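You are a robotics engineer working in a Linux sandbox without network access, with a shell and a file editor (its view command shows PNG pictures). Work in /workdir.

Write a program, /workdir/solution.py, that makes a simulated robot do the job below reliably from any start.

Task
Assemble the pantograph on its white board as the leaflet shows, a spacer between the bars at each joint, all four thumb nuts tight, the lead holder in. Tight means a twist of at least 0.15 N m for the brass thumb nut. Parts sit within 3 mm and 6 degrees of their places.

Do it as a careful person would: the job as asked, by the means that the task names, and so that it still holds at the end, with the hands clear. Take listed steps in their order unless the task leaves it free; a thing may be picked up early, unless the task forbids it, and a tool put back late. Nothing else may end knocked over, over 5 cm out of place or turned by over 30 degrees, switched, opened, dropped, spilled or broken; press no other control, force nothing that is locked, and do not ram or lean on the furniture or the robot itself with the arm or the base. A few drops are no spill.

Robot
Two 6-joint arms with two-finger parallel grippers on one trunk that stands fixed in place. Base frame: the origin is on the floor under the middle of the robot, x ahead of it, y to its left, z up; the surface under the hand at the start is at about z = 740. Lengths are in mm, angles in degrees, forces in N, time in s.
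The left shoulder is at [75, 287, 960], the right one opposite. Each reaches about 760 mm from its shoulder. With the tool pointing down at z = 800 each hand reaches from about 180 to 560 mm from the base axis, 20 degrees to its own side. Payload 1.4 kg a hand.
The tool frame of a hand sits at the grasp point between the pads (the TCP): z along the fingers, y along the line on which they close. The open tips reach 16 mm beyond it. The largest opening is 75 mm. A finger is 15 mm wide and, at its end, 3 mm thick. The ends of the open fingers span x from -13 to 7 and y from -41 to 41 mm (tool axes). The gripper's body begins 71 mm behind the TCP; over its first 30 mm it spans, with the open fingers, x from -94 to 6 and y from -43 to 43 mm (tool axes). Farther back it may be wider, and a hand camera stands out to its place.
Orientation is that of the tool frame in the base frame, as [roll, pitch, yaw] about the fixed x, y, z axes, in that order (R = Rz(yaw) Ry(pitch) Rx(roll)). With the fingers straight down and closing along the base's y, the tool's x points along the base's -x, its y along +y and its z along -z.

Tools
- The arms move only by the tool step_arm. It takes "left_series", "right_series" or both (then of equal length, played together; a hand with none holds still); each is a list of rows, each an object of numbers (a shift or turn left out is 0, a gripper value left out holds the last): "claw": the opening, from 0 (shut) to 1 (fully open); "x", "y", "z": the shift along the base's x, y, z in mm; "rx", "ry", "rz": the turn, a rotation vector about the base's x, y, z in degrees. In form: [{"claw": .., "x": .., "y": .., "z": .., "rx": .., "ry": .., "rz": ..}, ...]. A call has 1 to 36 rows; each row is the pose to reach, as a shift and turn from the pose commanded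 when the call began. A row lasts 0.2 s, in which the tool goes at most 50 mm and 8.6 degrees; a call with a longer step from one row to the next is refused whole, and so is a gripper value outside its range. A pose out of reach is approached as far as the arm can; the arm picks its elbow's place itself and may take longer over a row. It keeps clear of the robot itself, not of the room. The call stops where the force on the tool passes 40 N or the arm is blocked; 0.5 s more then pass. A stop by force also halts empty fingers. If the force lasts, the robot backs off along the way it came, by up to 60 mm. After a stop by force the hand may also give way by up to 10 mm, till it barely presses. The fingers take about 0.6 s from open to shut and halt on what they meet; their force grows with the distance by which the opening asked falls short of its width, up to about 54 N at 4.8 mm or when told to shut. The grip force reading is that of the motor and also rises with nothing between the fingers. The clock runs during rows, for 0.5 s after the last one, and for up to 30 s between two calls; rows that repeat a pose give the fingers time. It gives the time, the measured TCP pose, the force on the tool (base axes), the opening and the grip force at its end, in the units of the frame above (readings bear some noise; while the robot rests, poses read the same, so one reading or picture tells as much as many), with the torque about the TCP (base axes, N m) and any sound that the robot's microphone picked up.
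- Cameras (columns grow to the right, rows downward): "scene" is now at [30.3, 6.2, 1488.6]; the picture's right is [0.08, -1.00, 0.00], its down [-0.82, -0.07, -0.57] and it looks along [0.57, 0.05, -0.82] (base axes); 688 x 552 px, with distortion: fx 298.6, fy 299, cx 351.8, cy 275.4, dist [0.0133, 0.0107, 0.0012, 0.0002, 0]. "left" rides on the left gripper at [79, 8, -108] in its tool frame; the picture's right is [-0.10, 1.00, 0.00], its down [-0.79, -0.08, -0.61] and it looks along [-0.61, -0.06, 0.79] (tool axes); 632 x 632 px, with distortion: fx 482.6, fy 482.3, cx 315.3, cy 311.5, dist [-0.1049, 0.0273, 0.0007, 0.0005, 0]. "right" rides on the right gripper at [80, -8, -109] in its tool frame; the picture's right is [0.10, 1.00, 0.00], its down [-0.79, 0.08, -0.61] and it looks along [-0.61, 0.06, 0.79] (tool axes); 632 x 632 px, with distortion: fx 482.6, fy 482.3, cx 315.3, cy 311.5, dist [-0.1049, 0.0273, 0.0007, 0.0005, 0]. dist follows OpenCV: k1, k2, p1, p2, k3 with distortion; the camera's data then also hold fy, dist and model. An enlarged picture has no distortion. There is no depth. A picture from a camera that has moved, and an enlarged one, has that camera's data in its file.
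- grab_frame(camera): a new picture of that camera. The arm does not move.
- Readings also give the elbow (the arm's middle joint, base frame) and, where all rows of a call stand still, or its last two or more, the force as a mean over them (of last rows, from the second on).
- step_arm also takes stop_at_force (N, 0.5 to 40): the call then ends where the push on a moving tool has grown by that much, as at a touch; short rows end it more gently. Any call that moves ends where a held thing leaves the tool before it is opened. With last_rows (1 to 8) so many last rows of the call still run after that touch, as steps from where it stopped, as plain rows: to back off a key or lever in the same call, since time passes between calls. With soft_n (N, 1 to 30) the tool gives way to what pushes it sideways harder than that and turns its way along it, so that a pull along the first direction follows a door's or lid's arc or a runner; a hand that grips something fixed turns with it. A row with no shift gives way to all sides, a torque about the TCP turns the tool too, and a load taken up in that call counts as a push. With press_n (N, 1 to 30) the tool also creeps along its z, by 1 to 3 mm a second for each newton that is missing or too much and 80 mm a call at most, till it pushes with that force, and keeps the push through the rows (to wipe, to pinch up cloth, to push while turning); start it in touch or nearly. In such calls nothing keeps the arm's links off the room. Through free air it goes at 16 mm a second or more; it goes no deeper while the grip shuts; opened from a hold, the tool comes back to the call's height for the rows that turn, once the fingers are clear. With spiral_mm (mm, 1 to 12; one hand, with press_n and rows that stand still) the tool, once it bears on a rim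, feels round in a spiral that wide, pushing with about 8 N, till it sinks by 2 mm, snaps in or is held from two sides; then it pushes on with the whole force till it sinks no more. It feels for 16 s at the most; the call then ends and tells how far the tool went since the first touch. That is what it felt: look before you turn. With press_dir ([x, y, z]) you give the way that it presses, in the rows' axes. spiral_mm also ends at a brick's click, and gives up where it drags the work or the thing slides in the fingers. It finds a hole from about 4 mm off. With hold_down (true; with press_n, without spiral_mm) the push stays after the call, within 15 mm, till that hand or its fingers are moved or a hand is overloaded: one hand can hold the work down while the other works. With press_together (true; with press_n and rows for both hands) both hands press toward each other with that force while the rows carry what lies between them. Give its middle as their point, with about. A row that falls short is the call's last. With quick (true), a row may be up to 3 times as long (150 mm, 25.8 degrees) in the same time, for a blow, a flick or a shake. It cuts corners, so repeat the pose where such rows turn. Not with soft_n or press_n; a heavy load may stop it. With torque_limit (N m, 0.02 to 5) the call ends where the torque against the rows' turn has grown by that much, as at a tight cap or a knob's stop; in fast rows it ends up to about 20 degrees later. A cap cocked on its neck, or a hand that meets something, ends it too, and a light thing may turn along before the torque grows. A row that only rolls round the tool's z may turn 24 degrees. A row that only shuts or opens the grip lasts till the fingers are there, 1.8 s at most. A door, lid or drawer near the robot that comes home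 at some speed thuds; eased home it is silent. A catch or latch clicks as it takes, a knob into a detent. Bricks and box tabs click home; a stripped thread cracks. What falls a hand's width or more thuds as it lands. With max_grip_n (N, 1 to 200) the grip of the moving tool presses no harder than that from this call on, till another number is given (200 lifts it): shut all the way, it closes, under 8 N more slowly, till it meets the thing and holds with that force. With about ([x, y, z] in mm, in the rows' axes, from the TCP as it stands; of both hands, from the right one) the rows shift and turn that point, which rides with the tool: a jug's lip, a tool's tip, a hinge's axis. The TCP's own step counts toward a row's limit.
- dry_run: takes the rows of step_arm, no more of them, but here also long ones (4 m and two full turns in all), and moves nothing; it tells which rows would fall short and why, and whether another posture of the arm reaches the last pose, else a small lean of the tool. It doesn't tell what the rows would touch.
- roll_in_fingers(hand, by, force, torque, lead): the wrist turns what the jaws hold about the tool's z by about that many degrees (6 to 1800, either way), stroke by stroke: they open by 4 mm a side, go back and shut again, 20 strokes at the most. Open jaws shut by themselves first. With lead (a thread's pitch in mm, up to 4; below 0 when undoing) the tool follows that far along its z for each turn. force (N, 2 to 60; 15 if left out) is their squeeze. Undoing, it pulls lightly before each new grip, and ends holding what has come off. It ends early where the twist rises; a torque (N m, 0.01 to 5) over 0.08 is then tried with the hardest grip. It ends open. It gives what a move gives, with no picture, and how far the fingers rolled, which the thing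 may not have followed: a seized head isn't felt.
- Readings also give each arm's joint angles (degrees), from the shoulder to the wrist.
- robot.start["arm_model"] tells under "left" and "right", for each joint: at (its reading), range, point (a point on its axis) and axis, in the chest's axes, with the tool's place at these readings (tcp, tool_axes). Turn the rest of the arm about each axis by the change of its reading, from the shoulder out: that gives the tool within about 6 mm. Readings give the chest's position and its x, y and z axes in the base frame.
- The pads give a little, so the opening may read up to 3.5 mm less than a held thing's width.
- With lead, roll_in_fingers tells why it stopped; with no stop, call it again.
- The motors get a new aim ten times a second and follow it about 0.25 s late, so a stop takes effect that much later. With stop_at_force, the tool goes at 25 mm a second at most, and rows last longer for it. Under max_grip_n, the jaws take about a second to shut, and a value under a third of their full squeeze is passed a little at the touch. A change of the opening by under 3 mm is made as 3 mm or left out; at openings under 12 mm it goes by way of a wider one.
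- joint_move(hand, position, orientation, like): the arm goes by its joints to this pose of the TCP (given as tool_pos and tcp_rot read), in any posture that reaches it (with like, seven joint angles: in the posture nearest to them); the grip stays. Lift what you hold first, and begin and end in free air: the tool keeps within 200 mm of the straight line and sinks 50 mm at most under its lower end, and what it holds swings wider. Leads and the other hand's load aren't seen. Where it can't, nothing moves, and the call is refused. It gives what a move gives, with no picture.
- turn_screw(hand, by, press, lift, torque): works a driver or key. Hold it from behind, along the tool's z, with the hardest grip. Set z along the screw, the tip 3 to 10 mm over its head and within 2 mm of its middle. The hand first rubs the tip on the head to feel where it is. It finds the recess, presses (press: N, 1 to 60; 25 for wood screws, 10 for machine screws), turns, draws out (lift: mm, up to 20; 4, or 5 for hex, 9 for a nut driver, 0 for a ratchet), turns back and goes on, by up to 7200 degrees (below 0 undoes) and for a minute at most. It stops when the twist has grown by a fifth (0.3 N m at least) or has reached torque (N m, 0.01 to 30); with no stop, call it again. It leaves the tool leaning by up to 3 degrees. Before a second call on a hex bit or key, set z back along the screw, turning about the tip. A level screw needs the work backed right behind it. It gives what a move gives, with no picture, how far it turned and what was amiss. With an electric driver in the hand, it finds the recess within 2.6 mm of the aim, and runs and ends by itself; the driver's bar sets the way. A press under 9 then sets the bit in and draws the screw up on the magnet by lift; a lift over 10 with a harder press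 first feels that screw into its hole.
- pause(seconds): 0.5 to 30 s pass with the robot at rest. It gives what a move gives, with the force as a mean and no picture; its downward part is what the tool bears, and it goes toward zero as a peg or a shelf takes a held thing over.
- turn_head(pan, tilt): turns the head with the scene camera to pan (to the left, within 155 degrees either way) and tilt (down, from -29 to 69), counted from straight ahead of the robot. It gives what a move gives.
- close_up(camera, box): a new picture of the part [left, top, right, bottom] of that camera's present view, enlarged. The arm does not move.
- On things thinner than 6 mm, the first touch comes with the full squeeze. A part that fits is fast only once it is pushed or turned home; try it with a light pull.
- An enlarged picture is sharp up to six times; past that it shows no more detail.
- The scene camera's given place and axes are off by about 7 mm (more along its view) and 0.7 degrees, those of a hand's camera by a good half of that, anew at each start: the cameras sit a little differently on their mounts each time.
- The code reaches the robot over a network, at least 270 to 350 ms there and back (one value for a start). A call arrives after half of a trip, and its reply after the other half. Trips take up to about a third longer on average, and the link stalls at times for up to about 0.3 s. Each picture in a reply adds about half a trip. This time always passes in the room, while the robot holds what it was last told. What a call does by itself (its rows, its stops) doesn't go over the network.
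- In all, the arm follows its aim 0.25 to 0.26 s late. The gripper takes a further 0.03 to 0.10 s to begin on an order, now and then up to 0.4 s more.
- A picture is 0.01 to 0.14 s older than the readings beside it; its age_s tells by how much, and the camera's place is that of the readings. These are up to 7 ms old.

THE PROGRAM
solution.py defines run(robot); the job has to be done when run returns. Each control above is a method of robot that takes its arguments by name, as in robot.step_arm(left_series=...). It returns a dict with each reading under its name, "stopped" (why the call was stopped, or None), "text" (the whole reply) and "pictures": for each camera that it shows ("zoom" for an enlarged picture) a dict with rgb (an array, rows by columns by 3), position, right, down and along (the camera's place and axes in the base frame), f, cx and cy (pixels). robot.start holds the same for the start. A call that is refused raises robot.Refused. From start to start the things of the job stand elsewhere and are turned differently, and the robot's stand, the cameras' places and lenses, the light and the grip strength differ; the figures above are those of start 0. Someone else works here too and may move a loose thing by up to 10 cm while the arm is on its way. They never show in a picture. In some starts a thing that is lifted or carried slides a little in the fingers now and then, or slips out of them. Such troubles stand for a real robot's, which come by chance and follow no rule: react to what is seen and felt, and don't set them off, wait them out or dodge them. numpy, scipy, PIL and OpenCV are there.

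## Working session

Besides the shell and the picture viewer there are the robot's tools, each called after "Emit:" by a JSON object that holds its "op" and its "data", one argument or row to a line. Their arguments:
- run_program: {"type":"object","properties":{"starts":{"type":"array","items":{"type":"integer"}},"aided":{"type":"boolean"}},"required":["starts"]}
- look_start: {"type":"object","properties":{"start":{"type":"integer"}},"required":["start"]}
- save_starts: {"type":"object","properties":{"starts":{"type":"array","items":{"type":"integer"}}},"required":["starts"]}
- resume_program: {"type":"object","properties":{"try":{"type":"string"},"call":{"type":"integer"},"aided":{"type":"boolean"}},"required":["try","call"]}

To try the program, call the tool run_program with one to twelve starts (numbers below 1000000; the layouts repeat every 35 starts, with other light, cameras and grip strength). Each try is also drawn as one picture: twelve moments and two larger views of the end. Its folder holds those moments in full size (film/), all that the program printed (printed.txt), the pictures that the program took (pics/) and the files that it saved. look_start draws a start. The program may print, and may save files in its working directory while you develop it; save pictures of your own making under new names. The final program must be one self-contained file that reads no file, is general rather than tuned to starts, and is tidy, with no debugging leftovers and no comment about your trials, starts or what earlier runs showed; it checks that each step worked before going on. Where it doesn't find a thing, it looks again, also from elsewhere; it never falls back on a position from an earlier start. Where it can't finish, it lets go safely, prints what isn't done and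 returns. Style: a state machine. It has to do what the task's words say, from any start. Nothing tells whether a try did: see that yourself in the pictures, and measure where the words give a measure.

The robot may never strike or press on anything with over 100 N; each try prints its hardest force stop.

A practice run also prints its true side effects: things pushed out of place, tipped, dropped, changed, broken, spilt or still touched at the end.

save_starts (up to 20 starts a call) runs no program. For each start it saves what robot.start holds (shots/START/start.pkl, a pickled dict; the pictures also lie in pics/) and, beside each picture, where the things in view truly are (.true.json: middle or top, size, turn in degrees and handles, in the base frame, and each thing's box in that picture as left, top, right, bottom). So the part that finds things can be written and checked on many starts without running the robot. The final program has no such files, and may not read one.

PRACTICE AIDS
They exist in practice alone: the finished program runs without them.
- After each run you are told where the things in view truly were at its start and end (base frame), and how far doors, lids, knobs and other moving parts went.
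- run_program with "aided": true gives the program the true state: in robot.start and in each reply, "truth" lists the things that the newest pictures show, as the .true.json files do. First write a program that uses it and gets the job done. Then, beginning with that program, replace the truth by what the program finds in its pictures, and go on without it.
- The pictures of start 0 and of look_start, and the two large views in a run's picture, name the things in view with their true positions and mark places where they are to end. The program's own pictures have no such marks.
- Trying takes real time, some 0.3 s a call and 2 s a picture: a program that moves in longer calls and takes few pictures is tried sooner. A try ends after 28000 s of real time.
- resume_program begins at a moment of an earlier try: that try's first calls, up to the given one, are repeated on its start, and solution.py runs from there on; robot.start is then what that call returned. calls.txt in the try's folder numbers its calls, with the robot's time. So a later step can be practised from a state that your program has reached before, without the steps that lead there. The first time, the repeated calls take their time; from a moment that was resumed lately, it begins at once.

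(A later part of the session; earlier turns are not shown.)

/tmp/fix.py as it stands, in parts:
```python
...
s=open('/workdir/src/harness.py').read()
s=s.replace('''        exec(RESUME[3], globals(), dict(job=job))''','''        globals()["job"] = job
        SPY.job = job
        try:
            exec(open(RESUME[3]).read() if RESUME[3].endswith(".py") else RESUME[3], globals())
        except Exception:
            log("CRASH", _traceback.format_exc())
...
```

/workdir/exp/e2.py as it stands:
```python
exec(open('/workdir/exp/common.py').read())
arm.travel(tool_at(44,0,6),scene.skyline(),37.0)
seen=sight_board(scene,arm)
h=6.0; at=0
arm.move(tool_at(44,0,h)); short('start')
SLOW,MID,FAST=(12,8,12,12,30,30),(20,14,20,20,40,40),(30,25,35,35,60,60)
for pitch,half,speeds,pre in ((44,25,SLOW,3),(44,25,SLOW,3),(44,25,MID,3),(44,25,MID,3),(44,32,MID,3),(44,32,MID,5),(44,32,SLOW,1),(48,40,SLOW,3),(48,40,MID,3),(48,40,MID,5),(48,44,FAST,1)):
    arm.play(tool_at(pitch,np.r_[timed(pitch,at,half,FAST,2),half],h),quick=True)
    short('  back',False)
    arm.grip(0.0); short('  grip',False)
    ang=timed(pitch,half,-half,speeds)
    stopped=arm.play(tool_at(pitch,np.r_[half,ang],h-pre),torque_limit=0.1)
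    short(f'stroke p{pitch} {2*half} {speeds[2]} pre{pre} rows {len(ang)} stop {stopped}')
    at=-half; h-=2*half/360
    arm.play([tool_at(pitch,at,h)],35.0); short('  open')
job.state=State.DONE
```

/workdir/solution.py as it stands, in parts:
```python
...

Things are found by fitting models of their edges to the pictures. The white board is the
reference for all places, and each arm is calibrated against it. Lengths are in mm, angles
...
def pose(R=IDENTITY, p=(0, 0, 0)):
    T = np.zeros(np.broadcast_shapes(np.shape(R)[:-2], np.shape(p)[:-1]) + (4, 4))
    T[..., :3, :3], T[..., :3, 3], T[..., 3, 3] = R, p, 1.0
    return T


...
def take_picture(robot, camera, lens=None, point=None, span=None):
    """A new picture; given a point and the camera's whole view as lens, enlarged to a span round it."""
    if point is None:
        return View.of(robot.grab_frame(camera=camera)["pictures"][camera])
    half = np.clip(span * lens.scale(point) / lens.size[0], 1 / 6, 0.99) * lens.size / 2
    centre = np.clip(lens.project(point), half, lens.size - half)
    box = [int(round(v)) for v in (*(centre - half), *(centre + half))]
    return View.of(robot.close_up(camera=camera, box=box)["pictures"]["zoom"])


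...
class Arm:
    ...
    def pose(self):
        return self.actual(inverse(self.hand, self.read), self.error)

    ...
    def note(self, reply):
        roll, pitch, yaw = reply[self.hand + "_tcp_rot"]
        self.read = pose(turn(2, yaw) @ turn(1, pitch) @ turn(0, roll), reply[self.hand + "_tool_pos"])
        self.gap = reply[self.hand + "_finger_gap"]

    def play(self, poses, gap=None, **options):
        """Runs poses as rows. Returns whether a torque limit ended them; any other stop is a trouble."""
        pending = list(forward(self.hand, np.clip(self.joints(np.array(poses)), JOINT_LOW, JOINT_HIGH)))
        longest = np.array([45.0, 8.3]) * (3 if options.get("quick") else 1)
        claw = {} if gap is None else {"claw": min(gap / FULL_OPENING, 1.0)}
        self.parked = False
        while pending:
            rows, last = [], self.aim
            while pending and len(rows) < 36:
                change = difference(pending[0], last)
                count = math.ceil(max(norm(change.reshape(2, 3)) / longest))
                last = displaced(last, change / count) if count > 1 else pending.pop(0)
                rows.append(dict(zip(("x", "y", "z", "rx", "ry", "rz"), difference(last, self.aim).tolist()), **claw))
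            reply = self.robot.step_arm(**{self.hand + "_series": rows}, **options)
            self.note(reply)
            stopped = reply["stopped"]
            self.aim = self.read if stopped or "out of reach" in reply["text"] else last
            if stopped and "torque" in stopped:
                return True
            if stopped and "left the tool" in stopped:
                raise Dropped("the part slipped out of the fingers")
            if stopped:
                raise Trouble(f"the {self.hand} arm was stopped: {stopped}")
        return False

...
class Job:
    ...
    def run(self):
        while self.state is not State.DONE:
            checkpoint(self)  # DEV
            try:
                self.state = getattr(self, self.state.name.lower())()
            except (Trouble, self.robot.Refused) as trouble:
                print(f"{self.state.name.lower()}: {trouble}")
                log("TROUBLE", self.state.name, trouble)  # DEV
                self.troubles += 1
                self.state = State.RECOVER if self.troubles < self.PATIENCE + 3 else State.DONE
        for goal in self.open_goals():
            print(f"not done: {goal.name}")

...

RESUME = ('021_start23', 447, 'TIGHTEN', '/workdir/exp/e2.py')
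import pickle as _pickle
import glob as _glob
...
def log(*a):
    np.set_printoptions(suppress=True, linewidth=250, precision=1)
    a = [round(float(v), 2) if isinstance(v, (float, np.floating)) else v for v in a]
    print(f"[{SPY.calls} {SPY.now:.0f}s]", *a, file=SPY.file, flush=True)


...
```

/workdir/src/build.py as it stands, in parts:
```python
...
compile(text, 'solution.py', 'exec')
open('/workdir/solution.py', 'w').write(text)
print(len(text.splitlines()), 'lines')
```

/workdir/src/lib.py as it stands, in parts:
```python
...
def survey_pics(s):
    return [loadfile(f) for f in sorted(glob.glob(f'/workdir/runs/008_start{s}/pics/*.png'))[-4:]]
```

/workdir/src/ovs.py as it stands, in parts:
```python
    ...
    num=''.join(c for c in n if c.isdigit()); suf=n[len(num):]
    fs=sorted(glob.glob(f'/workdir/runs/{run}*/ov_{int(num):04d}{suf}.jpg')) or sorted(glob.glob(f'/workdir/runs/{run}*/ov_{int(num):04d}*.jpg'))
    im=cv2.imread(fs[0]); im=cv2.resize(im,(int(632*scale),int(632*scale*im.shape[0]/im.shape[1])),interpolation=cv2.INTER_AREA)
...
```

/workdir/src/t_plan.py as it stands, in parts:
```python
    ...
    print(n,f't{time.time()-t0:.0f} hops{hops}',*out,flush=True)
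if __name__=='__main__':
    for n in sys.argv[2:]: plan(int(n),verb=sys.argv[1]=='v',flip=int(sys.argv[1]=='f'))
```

```bash
cd /workdir/runs; grep -h "  step" 021_start23/log.txt 021_start31/log.txt | sed 's/F\[.*//' | cut -c1-130 | awk '{print}' | head -150
```

```text
[71 204s]   step (0, 0) 0.0 over 0.42 off [-0.2 -1.   0.4 -0.  -0.1 -0. ] 
[96 245s]   step (0, 0) 0.0 over 2.99 off [ 0.3 -0.5  3.  -0.2  0.1 -0.1] 
[103 254s]   step (0, 0) 0.0 over 0.26 off [0.  1.1 0.3 0.1 0.2 0.1] 
[124 287s]   step (0, 0) 0.0 over -0.59 off [ 0.1  1.3 -0.6  0.5 -0.2 -0.2] 
[145 323s]   step (0, 0) 0.0 over 1.09 off [ 2.1  1.7  1.1  0.2 -0.1  0. ] 
[170 358s]   step (0, 0) 0.0 over -0.98 off [ 1.9  0.8 -1.   0.1 -0.3  0.1] 
[196 402s]   step (0, 0) 22.5 over 2.7 off [-0.6  0.3 24.8 -0.2 -0.1 -0.2] 
[204 413s]   step (0, 0) 22.5 over 1.61 off [ 0.   1.4 23.5  0.2  0.3  0.2] 
[206 417s]   step (0, 0) 16.0 over 0.74 off [ 0.2  1.7 15.9  0.3  0.3  0.2] 
[208 420s]   step (0, 0) 9.5 over 1.51 off [-0.1  0.9 10.5 -0.2  0.4  0.2] 
[210 424s]   step (0, 0) 3.0 over 0.9 off [0.3 0.9 3.3 0.3 0.2 0.2] 
[212 428s]   step (0, 0) 0.0 over -1.18 off [ 0.5  0.7 -1.5  0.   0.2  0.2] 
[230 457s]   step (0, 0) 22.5 over 1.21 off [-0.4 -0.  23.4  0.1  0.3 -0. ] 
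[232 460s]   step (0, 0) 16.0 over 1.12 off [-0.6  0.6 16.7  0.4  0.2  0. ] 
[234 463s]   step (0, 0) 9.5 over 0.2 off [-0.8  1.1  9.3  0.5  0.1  0.1] 
[236 466s]   step (0, 0) 3.0 over 0.75 off [-0.8  0.5  3.3  0.6  0.2  0. ] 
[238 470s]   step (0, 0) 0.0 over -0.81 off [ 1.2  0.2 -0.9  0.3 -0.1  0.1] 
[259 510s]   step (0, 0) 16.5 over 1.19 off [-1.1 -1.1 17.7 -0.2  0.2  0.1] 
[260 512s]   step (0, 0) 10.0 over 1.5 off [-1.  -1.  11.5 -0.2  0.3  0.1] 
[261 514s]   step (0, 0) 7.0 over -2.4 off [-0.7 -0.7  4.6 -0.2  0.3  0.1] 
[282 547s]   step (0, 0) 16.5 over -0.77 off [-1.4  0.3 15.7 -0.3  0.1 -0. ] 
[283 549s]   step (0, 0) 10.0 over -1.64 off [-1.1 -0.6  8.4 -0.4  0.2 -0.1] 
[284 551s]   step (0, 0) 7.0 over -3.65 off [-0.5 -0.3  3.3 -0.3  0.1 -0.1] 
[302 579s]   step (0, 0) 16.5 over -0.51 off [ 0.2 -0.2 16.  -0.1  0.  -0. ] 
[303 581s]   step (0, 0) 10.0 over 0.31 off [ 0.3 -0.1 10.3 -0.1  0.1 -0. ] 
[304 583s]   step (0, 0) 7.0 over -3.78 off [-0.4 -0.5  3.2 -0.1  0.1 -0. ] 
[326 618s]   step (0, 0) 16.5 over 3.29 off [-0.2  0.5 19.8 -0.1 -0.1  0. ] 
[333 627s]   step (0, 0) 16.5 over 2.2 off [ 0.3  0.2 18.7 -0.1  0.1  0.1] 
[334 629s]   step (0, 0) 10.0 over 1.21 off [ 0.4  0.3 11.2 -0.1  0.1  0.1] 
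[335 631s]   step (0, 0) 7.0 over -0.8 off [ 0.1  0.1  6.2 -0.  -0.   0.1] 
[357 671s]   step (0, 0) 12.5 over 2.53 off [-0.   1.3 14.9  0.6  0.3  0. ] 
[359 674s]   step (0, 0) 6.0 over 0.61 off [-0.2  1.3  6.5  0.7  0.4 -0. ] 
[361 677s]   step (0, 0) 0.0 over -0.69 off [ 0.2  1.4 -0.8  0.2  0.1 -0.1] 
[402 758s]   step (0, 0) 12.5 over 5.5 off [ 4.1  2.3 16.4  0.  -1.  -0. ] 
[410 770s]   step (0, 0) 12.5 over 1.51 off [-0.5  0.4 13.6  0.   0.3  0. ] 
[412 773s]   step (0, 0) 6.0 over 1.12 off [-0.1  0.8  6.8  0.4  0.5  0.1] 
[414 777s]   step (0, 0) 0.0 over -0.9 off [-0.2  0.3 -0.9  0.2  0.2  0. ] 
[442 823s]   step (0, 0) 6.5 over -0.33 off [-0.6 -0.5  6.2  0.   0.3 -0.1] 
[443 824s]   step (0, 0) 6.0 over -1.03 off [-0.8 -0.4  5.   0.   0.3 -0.1] 
[75 200s]   step (0, 0) 0.0 over -0.25 off [ 0.1 -0.1 -0.3 -0.3 -0.2 -0.1] 
[96 238s]   step (0, 0) 0.0 over 5.2 off [-0.2  0.7  5.2  0.3 -0.2  0.3] 
[103 247s]   step (0, 0) 0.0 over -0.55 off [-1.  -1.5 -0.6 -0.1  0.3 -0.1] 
[125 292s]   step (0, 0) 0.0 over 5.88 off [ 1.2  0.7  5.9  0.2 -0.4  0.1] 
[135 306s]   step (0, 0) 0.0 over 4.43 off [ 2.1 -1.2  4.4 -0.4 -0.5  0.1] 
[140 313s]   step (1.2, 0) 0.0 over 4.46 off [ 2.6 -0.7  4.4 -0.2 -0.5  0.2] 
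[150 327s]   step (-1.2, 0) 0.0 over 4.57 off [ 2.6 -1.   4.6 -0.4 -0.9  0.1] 
[156 335s]   step (0, 1) 0.0 over 3.01 off [-0.3  1.3  3.   0.1  0.   0.1] 
[163 345s]   step (0, -1) 0.0 over 3.13 off [ 1.1 -0.7  3.1 -0.  -0.4  0.1] 
[168 352s]   step (2.3, 0) 0.0 over 4.18 off [ 4.4 -1.8  4.2  0.  -0.4 -0. ] 
[173 358s]   step (-2.3, 0) 0.0 over 0.36 off [-2.6  0.6  0.4  0.1  0.  -0.3] 
[193 390s]   step (0, 0) 0.0 over -0.37 off [ 0.2  0.1 -0.4  0.2  0.3 -0.3] 
[218 468s]   step (0, 0) 0.0 over -0.16 off [-0.8 -0.6 -0.2 -0.2  0.3 -0.1] 
[250 535s]   step (0, 0) 0.0 over 1.42 off [ 1.7 -0.6  1.4 -0.  -0.2  0. ] 
[281 600s]   step (0, 0) 0.0 over -0.3 off [ 1.5 -0.8 -0.3 -0.3 -0.4 -0.1] 
[313 666s]   step (0, 0) 0.0 over -0.26 off [ 1.4 -0.9 -0.3 -0.2 -0.4  0. ] 
[342 728s]   step (0, 0) 0.0 over 1.51 off [ 1.2 -1.1  1.5 -0.3 -0.4 -0.1] 
[372 797s]   step (0, 0) 0.0 over 1.1 off [ 1.  -1.2  1.1 -0.1 -0.6  0.1] 
[440 1036s]   step (0, 0) 0.0 over -0.15 off [ 0.9 -1.4 -0.2 -0.3 -0.4  0. ] 
[469 1097s]   step (0, 0) 0.0 over -0.39 off [ 1.9 -0.7 -0.4 -0.4 -0.4 -0.1] 
[499 1160s]   step (0, 0) 0.0 over -1.03 off [ 1.1 -0.5 -1.   0.  -0.2 -0. ] 
[528 1223s]   step (0, 0) 0.0 over -1.47 off [ 2.1 -0.4 -1.5 -0.2 -0.1  0.1] 
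[548 1254s]   step (0, 0) 22.5 over 1.18 off [-0.1  0.5 23.3  0.2 -0.3 -0.1] 
[550 1258s]   step (0, 0) 16.0 over 1.5 off [-0.2  0.7 17.3  0.3 -0.3 -0.1] 
[552 1262s]   step (0, 0) 9.5 over 0.97 off [-0.1  0.5 10.2  0.2 -0.2 -0.1] 
[554 1265s]   step (0, 0) 3.0 over 2.01 off [-0.3  0.2  4.6 -0.  -0.3 -0.2] 
[556 1269s]   step (0, 0) 0.0 over 0.19 off [-0.1  0.2  0.  -0.   0.1 -0.2] 
[573 1297s]   step (0, 0) 22.5 over 0.57 off [-0.4  0.1 22.9  0.  -0.2  0.1] 
[575 1300s]   step (0, 0) 16.0 over 1.13 off [ 0.3 -0.1 16.9 -0.  -0.2  0.2] 
[577 1303s]   step (0, 0) 9.5 over -0.15 off [-0.6 -0.5  9.2  0.1 -0.2  0.1] 
[579 1306s]   step (0, 0) 3.0 over -0.46 off [-0.2 -0.   2.3 -0.1 -0.2  0.1] 
[581 1310s]   step (0, 0) 0.0 over -0.05 off [-0.6 -0.1 -0.4  0.3  0.3  0.1] 
[600 1342s]   step (0, 0) 16.5 over 0.14 off [-0.  -0.6 16.6 -0.  -0.  -0.1] 
[601 1344s]   step (0, 0) 10.0 over 0.38 off [ 0.6  0.3 10.4 -0.  -0.   0. ] 
[602 1346s]   step (0, 0) 7.0 over -2.68 off [ 0.   0.3  4.3 -0.  -0.1  0. ] 
[620 1376s]   step (0, 0) 16.5 over 0.05 off [-0.1 -0.2 16.5 -0.1 -0.1 -0. ] 
[621 1379s]   step (0, 0) 10.0 over -0.37 off [-0.5  0.6  9.6 -0.  -0.1 -0.1] 
[622 1381s]   step (0, 0) 7.0 over -2.7 off [-1.1  0.6  4.3 -0.1 -0.2 -0. ] 
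[641 1419s]   step (0, 0) 16.5 over 1.66 off [-0.   0.2 18.2  0.2  0.   0.2] 
[642 1421s]   step (0, 0) 10.0 over 2.36 off [ 0.5  0.5 12.4  0.2  0.   0.2] 
[643 1423s]   step (0, 0) 7.0 over 5.08 off [ 5.   4.9 12.1  1.1 -1.   0.2] 
[654 1438s]   step (0, 0) 7.0 over 0.32 off [ 3.2  4.   7.3  0.8 -0.7  0.2] 
[685 1503s]   step (0, 0) 16.5 over -11.62 off [-16.5 -16.    4.9  -0.3   0.3   0.3] 
[686 1505s]   step (0, 0) 10.0 over -12.5 off [-17.4 -16.7  -2.5  -0.8   0.6   0.3] 
[687 1507s]   step (0, 0) 7.0 over -13.87 off [-17.7 -16.4  -6.9  -0.5   0.4   0.3] 
[721 1583s]   step (0, 0) 16.5 over 1.11 off [ 0.4  0.1 17.6  0.1  0.1  0.1] 
[722 1585s]   step (0, 0) 10.0 over 0.96 off [ 0.7  0.3 11.   0.2  0.1  0.2] 
[723 1587s]   step (0, 0) 7.0 over -2.71 off [-0.5  0.5  4.3  0.2  0.1  0.1] 
[754 1658s]   step (0, 0) 16.5 over 1.09 off [ 0.3  0.3 17.6 -0.  -0.   0.3] 
[755 1660s]   step (0, 0) 10.0 over 0.85 off [-0.6  0.4 10.8  0.  -0.1  0.2] 
[756 1662s]   step (0, 0) 7.0 over -2.3 off [-0.8  0.4  4.7  0.  -0.1  0.2] 
[809 1776s]   step (0, 0) 16.5 over 1.1 off [ 0.9  0.4 17.6  0.  -0.1  0. ] 
[810 1778s]   step (0, 0) 10.0 over 0.65 off [ 0.1  0.3 10.6  0.  -0.1  0. ] 
[811 1780s]   step (0, 0) 7.0 over -2.79 off [ 0.6  0.4  4.2  0.  -0.1  0. ] 
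[836 1818s]   step (0, 0) 12.5 over 0.38 off [-0.6 -1.2 12.7  0.3 -0.  -0. ] 
[838 1822s]   step (0, 0) 6.0 over 0.11 off [-0.4 -1.8  5.9 -0.2 -0.5 -0.1] 
[840 1826s]   step (0, 0) 0.0 over -0.02 off [-0.6 -1.9 -0.1 -0.5 -0.3 -0. ] 
[863 1866s]   step (0, 0) 12.5 over 1.52 off [ 0.9  2.1 13.9  0.1  0.1  0.2] 
[865 1869s]   step (0, 0) 6.0 over 2.24 off [1.7 1.8 8.1 0.  0.1 0.3] 
[867 1873s]   step (0, 0) 0.0 over 0.3 off [ 1.1  1.6  0.   0.  -0.2  0.2] 
[886 1907s]   step (0, 0) 6.5 over 1.09 off [-1.1  0.3  7.6  0.1 -0.   0.1] 
[887 1909s]   step (0, 0) 6.0 over 0.49 off [-1.1  0.6  6.5  0.1  0.1  0.2] 
[1028 2244s]   step (0, 0) 6.5 over 0.24 off [-1.3 -0.3  6.7 -0.1  0.6  0.1] 
[1029 2246s]   step (0, 0) 6.0 over 0.05 off [-1.4 -0.2  6.  -0.1  0.6  0.1] 
[1107 2455s]   step (0, 0) 6.5 over 1.91 off [ 0.8 -0.   8.4  0.1 -0.2  0.1] 
[1108 2456s]   step (0, 0) 6.0 over -2.08 off [ 0.5 -0.1  3.9  0.1 -0.2  0.1] 
[1137 2508s]   step (0, 0) 6.5 over 2.33 off [ 0.6  0.6  8.8 -0.2 -0.1  0.2] 
[1138 2510s]   step (0, 0) 6.0 over -0.26 off [ 0.4  0.6  5.7 -0.2 -0.1  0.2] 
[1177 2590s]   step (0, 0) 6.5 over 0.9 off [ 0.   0.3  7.4  0.  -0.  -0.2] 
[1178 2592s]   step (0, 0) 6.0 over -2.27 off [ 0.3  0.5  3.7  0.1  0.1 -0.2] 
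[1204 2640s]   step (0, 0) 6.5 over 0.53 off [-0.5  1.   7.   0.   0.2  0.5] 
[1205 2641s]   step (0, 0) 6.0 over -2.55 off [-0.4  0.9  3.4 -0.1  0.2  0.5] 
[1233 2691s]   step (0, 0) 6.5 over 0.16 off [-0.3  0.1  6.7  0.  -0.1 -0.1] 
[1234 2692s]   step (0, 0) 6.0 over -2.72 off [-0.6  0.3  3.3  0.   0.1 -0.2] 
[1278 2793s]   step (0, 0) 6.5 over 0.64 off [ 0.   0.   7.1 -0.1  0.1 -0.3] 
[1279 2794s]   step (0, 0) 6.0 over -2.64 off [-0.3 -0.3  3.4 -0.1  0.1 -0.3] 
[1307 2843s]   step (0, 0) 6.5 over 0.05 off [ 1.3 -0.4  6.6  0.  -0.1  0.2] 
[1308 2845s]   step (0, 0) 6.0 over -3.03 off [ 0.5 -0.5  3.   0.  -0.1  0.2] 
[1350 2942s]   step (0, 0) 6.5 over 0.98 off [ 0.9 -1.   7.5 -0.   0.1  0.2] 
[1351 2943s]   step (0, 0) 6.0 over -2.29 off [-0.1  0.   3.7  0.   0.2  0.3] 
[1378 2993s]   step (0, 0) 6.5 over 0.01 off [-1.1 -0.   6.5 -0.1  0.1 -0. ] 
[1379 2995s]   step (0, 0) 6.0 over -3.18 off [-0.7 -0.2  2.8 -0.1  0.  -0. ] 
```

```bash
mkdir -p /workdir/cases; cd /workdir/src; cat > /workdir/dev/replay.py <<'EOF'
"""Replays a recorded run with the code that made it and dumps plain data at each hand look."""
import sys, glob, json, pickle, ast, re, os
import numpy as np
from PIL import Image
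run = sys.argv[1]
D = glob.glob(f'/workdir/runs/{run}*')[0]
src = open(D + '/solution.py').read().split('\nRESUME = ')[0]
G = {'__name__': 'old'}
sys.modules['old'] = type(sys)('old'); G = sys.modules['old'].__dict__
exec(compile(src, 'old', 'exec'), G)
def loadfile(f):
    p = json.load(open(f[:-4] + '.json')); p['rgb'] = np.array(Image.open(f).convert('RGB')); return p
pics = [f for f in sorted(glob.glob(D + '/pics/*.png'), key=lambda f: int(os.path.basename(f).split('_')[0])) if not os.path.basename(f).startswith('000_')]
raw = [l for l in open(D + '/raw.txt')]
texts = {int(l[1:].split()[0]): l for l in open(D + '/log.txt') if ' TEXT ' in l}
class Stop(BaseException): pass
class Robot:
    class Refused(Exception): pass
    def __init__(s):
        s.k = s.p = 0
        s.start = pickle.load(open(f'/workdir/shots/{int(D.split("start")[1])}/start.pkl', 'rb'))
    def __getattr__(s, name):
        def call(**k):
            if s.k >= min(len(raw), int(sys.argv[2])): raise Stop
            l = raw[s.k]; s.k += 1
            assert l.split()[2] == name, (s.k, l, name)
            if name in ('grab_frame', 'close_up'):
                s.file = pics[s.p]; s.p += 1
                return {'pictures': {k['camera'] if name == 'grab_frame' else 'zoom': loadfile(s.file)}}
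            out = {'stopped': None, 'text': texts.get(s.k, '')}
            if name == 'step_arm':
                h = 'left' if 'left_series' in k else 'right'
                rest = l[l.index('}') + 1:]
                v = [ast.literal_eval(x) for x in re.findall(r'\[[^\]]*\]', rest)]
                out.update({h + '_tool_pos': v[0], h + '_tcp_rot': v[1], h + '_finger_gap': float(rest.split()[-2])})
            return out
        return call
R = Robot()
G['log'] = lambda *a: None; G['overlay'] = lambda *a, **k: None; G['versus'] = lambda *a: ''; G['status'] = lambda *a: ''; G['checkpoint'] = lambda j: None
job = G['Job'](R)
cases = []
look = G['Arm'].look
def spy(arm, point=None, span=None):
    v = look(arm, point, span)
    f = sys._getframe(1); sc = job.scene
    names = {id(G['RACK']): 'RACK', id(G['STANDS']): 'STANDS'}
    cases.append(dict(call=R.k, by=f.f_code.co_name, state=job.state.name, file=R.file, camera=v.camera.copy(), hand=arm.hand, pose=arm.pose, gap=arm.gap,
        load=arm.load and arm.load.pose.copy(), board=sc.board.copy(), mats={names[id(k)]: T for k, T in sc.mats.items()}, leaflet=sc.leaflet, front=sc.front,
        parts=[(None if p.pose is None else p.pose.copy(), p.goal and G['GOALS'].index(p.goal)) for p in sc.parts], greys=dict(sc.greys),
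        part=job.route and sc.parts.index(job.route.part), goal=job.route and G['GOALS'].index(job.route.goal),
        grasp=job.grasp and (job.grasp.tool, job.grasp.width), destination=job.destination))
    return v
G['Arm'].look = spy
try: job.run()
except Stop: pass
finally:
    pickle.dump(cases, open(f'/workdir/cases/{os.path.basename(D)}.pkl', 'wb')); print(len(cases), R.k)
EOF
cd /tmp; (time python3 /workdir/dev/replay.py 021_start23 448) 2>&1 | tail -8 & (time python3 /workdir/dev/replay.py 021_start31 889) 2>&1 | tail -8; wait
```

```text
130 448

real	2m33.078s
user	2m25.047s
sys	0m3.156s
Still running in the background as job /tmp/bash_jobs.1000/4ccedb4a8509 (pid 5261).
```

```bash
cat /tmp/bash_jobs.1000/4ccedb4a8509/stdout; cd /workdir/runs; sed -n '/^\[107 /,/^\[177 /p' 021_start31/log.txt | grep -v settle | cut -c1-170 | head -70; sed -n '/^\[626 /,/^\[661 /p' 021_start31/log.txt | cut -c1-170
```

```text
130 448

real	2m33.078s
user	2m25.047s
sys	0m3.156s
check: the spacer does not sit in its place
check: the spacer does not sit in its place
fetch: the fingers missed the spacer
251 889

real	14m8.331s
user	14m37.150s
sys	0m5.895s
[107 252s] mounted red tracer pivot [ 0.8  0.7  0.5  1.8 -0.1 -0.3] 0.76 446 truth [345.0, 87.0, 773.0] tilt 0 yaw 93.0 d [0.8 0.  1. ] mytilt 1.8
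[107 252s] == CHOOSE real 372 cpu 70
[107 252s] == FETCH real 373 cpu 71
[107 252s] FETCH black pivot in the top pocket left cost 0.73 at [479.5 -93.2 758. ] lean 28.24 width 6
[110 268s] loose black pivot [ 0.4 -0.9  0.1 -0.1 -0.  -3.2] 0.86 449 truth [483.0, -102.0, 772.0] tilt 0 yaw 136.0 d [ 0.4 -1.4  0.6] mytilt 0.3
[114 275s] gripped 4.2 [-0.2 -0.  -1.3 -0.1  0.1  0. ]
[116 277s] load black pivot [-1.1  0.5 -0.7  1.6  2.  -0.1] 0.88 293 truth [482.0, -101.0, 825.0] tilt 0 yaw 136.0 d [ 1.3 -1.4  1.3] mytilt 2.4
[116 277s] == INSERT real 404 cpu 72
[116 277s] INSERT black pivot in the top pocket lean 30.01
[118 281s] board [ 2.   1.   0.1 -0.  -0.1 -0. ] 1.0 828
[119 281s] load black pivot [ 0.4 -0.  -0.3 -0.3  0.9  0.1] 0.84 296 truth [523.0, 92.0, 826.0] tilt 2 yaw -177.0 d [-0.6 -0.5  0.5] mytilt 1.3
[121 285s] board [ 3.2 -1.  -2.6  0.2 -0.9  0.1] 0.94 635
[122 285s] load black pivot [-0.6  0.   0.8 -0.2 -0.9 -0.6] 0.88 291 truth [526.0, 93.0, 788.0] tilt 3 yaw -177.0 d [-3.   1.6 -0.4] mytilt 0.8
[125 292s]   step (0, 0) 0.0 over 5.88 off [ 1.2  0.7  5.9  0.2 -0.4  0.1] F[-7.1, 3.4, 16.2] T[-0.04, 0.08, 0.0] gap 4.2
[127 293s] board [-3.7  1.1  0.4  0.   0.1 -0.1] 0.98 564
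[128 293s] load black pivot [ 0.9  0.  -1.5  0.2  0.4  0.1] 0.87 298 truth [530.0, 93.0, 779.0] tilt 3 yaw -177.0 d [-0.7 -0.2  1.4] mytilt 1.0
[135 306s]   step (0, 0) 0.0 over 4.43 off [ 2.1 -1.2  4.4 -0.4 -0.5  0.1] F[-3.2, 0.9, 12.2] T[-0.01, 0.12, -0.04] gap 4.2
[137 307s] board [ 0.2 -0.6  0.7 -0.   0.1  0. ] 0.99 552
[138 307s] load black pivot [ 0.  -0.  -0.1 -0.1 -0.1 -0. ] 0.89 298 truth [526.0, 93.0, 780.0] tilt 2 yaw -177.0 d [-0.5  0.6  1.4] mytilt 0.2
[140 313s]   step (1.2, 0) 0.0 over 4.46 off [ 2.6 -0.7  4.4 -0.2 -0.5  0.2] F[-3.1, 1.9, 9.3] T[0.0, 0.11, -0.07] gap 4.2
[142 314s] board [ 0.1  0.4  0.8 -0.   0.1 -0.1] 0.99 557
[143 314s] load black pivot [-0.   0.  -0.  -0.1  0.1 -0.1] 0.88 298 truth [527.0, 94.0, 780.0] tilt 2 yaw -177.0 d [-1.3 -0.2  1.7] mytilt 0.0
[150 327s]   step (-1.2, 0) 0.0 over 4.57 off [ 2.6 -1.   4.6 -0.4 -0.9  0.1] F[-2.5, 0.9, 9.1] T[0.01, 0.13, -0.01] gap 4.2
[152 328s] board [ 0.  -0.1  0.7 -0.   0.1  0.1] 0.99 558
[153 328s] load black pivot [-0.  -0.1  0.7 -0.7 -2.2 -0.1] 0.87 295 truth [526.0, 94.0, 781.0] tilt 2 yaw -177.0 d [-0.   0.   0.1] mytilt 2.4
[156 335s]   step (0, 1) 0.0 over 3.01 off [-0.3  1.3  3.   0.1  0.   0.1] F[-4.2, 1.6, 9.8] T[-0.06, 0.01, -0.03] gap 4.2
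[158 336s] board [-1.2 -0.4  1.5  0.   0.3 -0. ] 1.0 565
[159 336s] load black pivot [ 0.8 -0.1 -0.3  0.6  4.9  0.1] 0.78 302 truth [525.0, 95.0, 780.0] tilt 1 yaw -177.0 d [-1.  -0.2  1. ] mytilt 5.4
[163 345s]   step (0, -1) 0.0 over 3.13 off [ 1.1 -0.7  3.1 -0.  -0.4  0.1] F[-3.4, 1.3, 9.0] T[0.03, 0.05, -0.03] gap 4.2
[165 346s] board [ 0.4 -1.2  0.7  0.   0.  -0.2] 0.99 559
[166 346s] load black pivot [-1.7  0.3  1.2 -0.3 -3.2 -0.7] 0.87 293 truth [526.0, 94.0, 782.0] tilt 5 yaw -176.0 d [ 1.1 -0.2  0.6] mytilt 3.1
[168 352s]   step (2.3, 0) 0.0 over 4.18 off [ 4.4 -1.8  4.2  0.  -0.4 -0. ] F[-4.8, 1.6, 10.2] T[-0.03, 0.17, -0.05] gap 4.2
[170 353s] board [ 1.2  0.8  0.4  0.1 -0.   0.4] 0.95 570
[171 353s] load black pivot [ 1.   0.  -1.6  0.3  0.2  0.1] 0.89 298 truth [526.0, 91.0, 782.0] tilt 2 yaw -177.0 d [-1.6  1.   1.2] mytilt 0.5
[173 358s]   step (-2.3, 0) 0.0 over 0.36 off [-2.6  0.6  0.4  0.1  0.  -0.3] F[-1.7, -0.2, 8.1] T[-0.03, 0.15, -0.02] gap 4.2
[176 362s] == CHECK real 571 cpu 81
[177 362s] mounted black pivot [-0.6  1.1  0.4  0.4  0.6 -0.5] 0.71 449 truth [525.0, 94.0, 773.0] tilt 0 yaw -177.0 d [-0.4  0.3  0.9] mytilt 0.8
[626 1385s] mounted spacer [-0.   0.6  0.5  0.  -0.1 -0.2] 0.96 211 truth [433.0, 152.0, 776.0] tilt 0 yaw -17.0 d [-0.2 -0.2  0.5] mytilt 0.1
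[626 1385s] == CHOOSE real 2167 cpu 470
[626 1385s] == FETCH real 2168 cpu 470
[626 1385s] FETCH spacer on the right joint right cost 0.37 at [ 376.7 -282.5  760. ] lean 19.91 width 20
[629 1398s] loose spacer [-0.6  0.1  0.4  0.1  0.2  8.4] 0.97 236 truth [378.0, -290.0, 759.0] tilt 0 yaw -90.0 d [-2.5 -1.7  0.4] mytilt 0.1
[631 1402s]    settled [ 0.8 -0.7  0.2 -0.2  0.   0.1] lag [ 0.8 -0.7  0.2 -0.2  0.   0.1]
[632 1404s] gripped 18.5 [-0.5 -0.2  0.2 -0.2  0.3  0.1]
[634 1405s] load spacer [ 0.9  0.1 -0.2  1.2  0.1 -0.4] 0.75 156 truth [380.0, -289.0, 808.0] tilt 1 yaw -90.0 d [-2.4 -2.   0.7] mytilt 1.1
[634 1405s] == INSERT real 2188 cpu 472
[634 1405s] INSERT spacer on the right joint lean 20.14
[636 1410s] board [-2.1 -2.   0.  -0.2  0.1 -0.2] 0.84 1232
[637 1410s] load spacer [-7.   1.3 15.1  0.1 10.2  0.2] 0.57 164 truth [441.0, 32.0, 817.0] tilt 1 yaw -135.0 d [  7.4   8.4 -11. ] mytilt 10.1
[637 1410s] bearer [-0.2 -0.1 -0.1 -0.  -0.  -0. ] 0.93 57
[638 1414s]    settle [-0.2 -0.7 -1.2 -0.2  0.1  0. ]
[639 1415s]    settle [-0.5 -0.3 -0.8 -0.2  0.1  0.1]
[640 1416s]    settled [ 0.5 -0.   1.3  0.1  0.1  0.1] lag [ 0.  -0.7 -0.1 -0.2  0.2  0.2]
[641 1419s]   step (0, 0) 16.5 over 1.66 off [-0.   0.2 18.2  0.2  0.   0.2] F[-0.4, 0.4, 0.0] T[-0.01, -0.01, 0.02] gap 18.5
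[642 1421s]   step (0, 0) 10.0 over 2.36 off [ 0.5  0.5 12.4  0.2  0.   0.2] F[-0.4, 0.7, 0.2] T[-0.01, 0.0, 0.02] gap 18.5
[643 1423s]   step (0, 0) 7.0 over 5.08 off [ 5.   4.9 12.1  1.1 -1.   0.2] F[-2.8, -1.8, 6.1] T[-0.04, -0.04, -0.01] gap 18.5
[645 1424s] board [ 2.4  2.4 -1.5 -0.   0.2  0.8] 0.78 611
[646 1424s] load spacer [  9.6  -1.1 -13.5   0.4 -10.4   0.5] 0.75 157 truth [432.0, 22.0, 798.0] tilt 11 yaw -135.0 d [-2.8 -2.4 -0.6] mytilt 11.2
[646 1424s] bearer [ 0.1  0.2 -0.   0.   0.   0.1] 0.81 42
[647 1428s]    settle [ 1.7  2.3  1.6  0.5 -0.4 -0.3]
[648 1429s]    settle [ 1.7  2.4  0.9  0.4 -0.6  0.1]
[649 1431s]    settle [ 2.9  1.5  0.4  0.5 -0.7  0.1]
[650 1432s]    settle [ 2.3  0.4  1.1  0.2 -0.2  0. ]
[651 1433s]    settle [ 1.8  1.2  0.7  0.4 -0.4  0. ]
[652 1434s]    settle [ 1.7  1.2  0.4  0.4 -0.4  0.1]
[653 1436s]    settled [ 1.2  0.6  0.5  0.1 -0.1  0.1] lag [ 9.8  6.7  4.6  1.6 -2.1  0.2]
[654 1438s]   step (0, 0) 7.0 over 0.32 off [ 3.2  4.   7.3  0.8 -0.7  0.2] F[1.6, 1.5, 4.9] T[-0.01, 0.03, 0.04] gap 18.5
[657 1442s] == CHECK real 2267 cpu 474
[658 1442s] mounted spacer [-0.4  0.1 17.8  1.9 -2.5  0. ] 0.23 224 truth [470.0, 68.0, 758.0] tilt 0 yaw -71.0 d [-33.4 -38.7  35.8] mytilt 3.1
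[660 1444s] board [-2.1 -1.6  0.3 -0.   0.  -0.6] 0.67 1420
[661 1444s] mounted spacer [ 0.3  0.9 -1.2  0.3  4.8  0.1] 0.23 142 truth [470.0, 68.0, 758.0] tilt 0 yaw -71.0 d [-32.5 -37.8  16.8] mytilt 4.8
```

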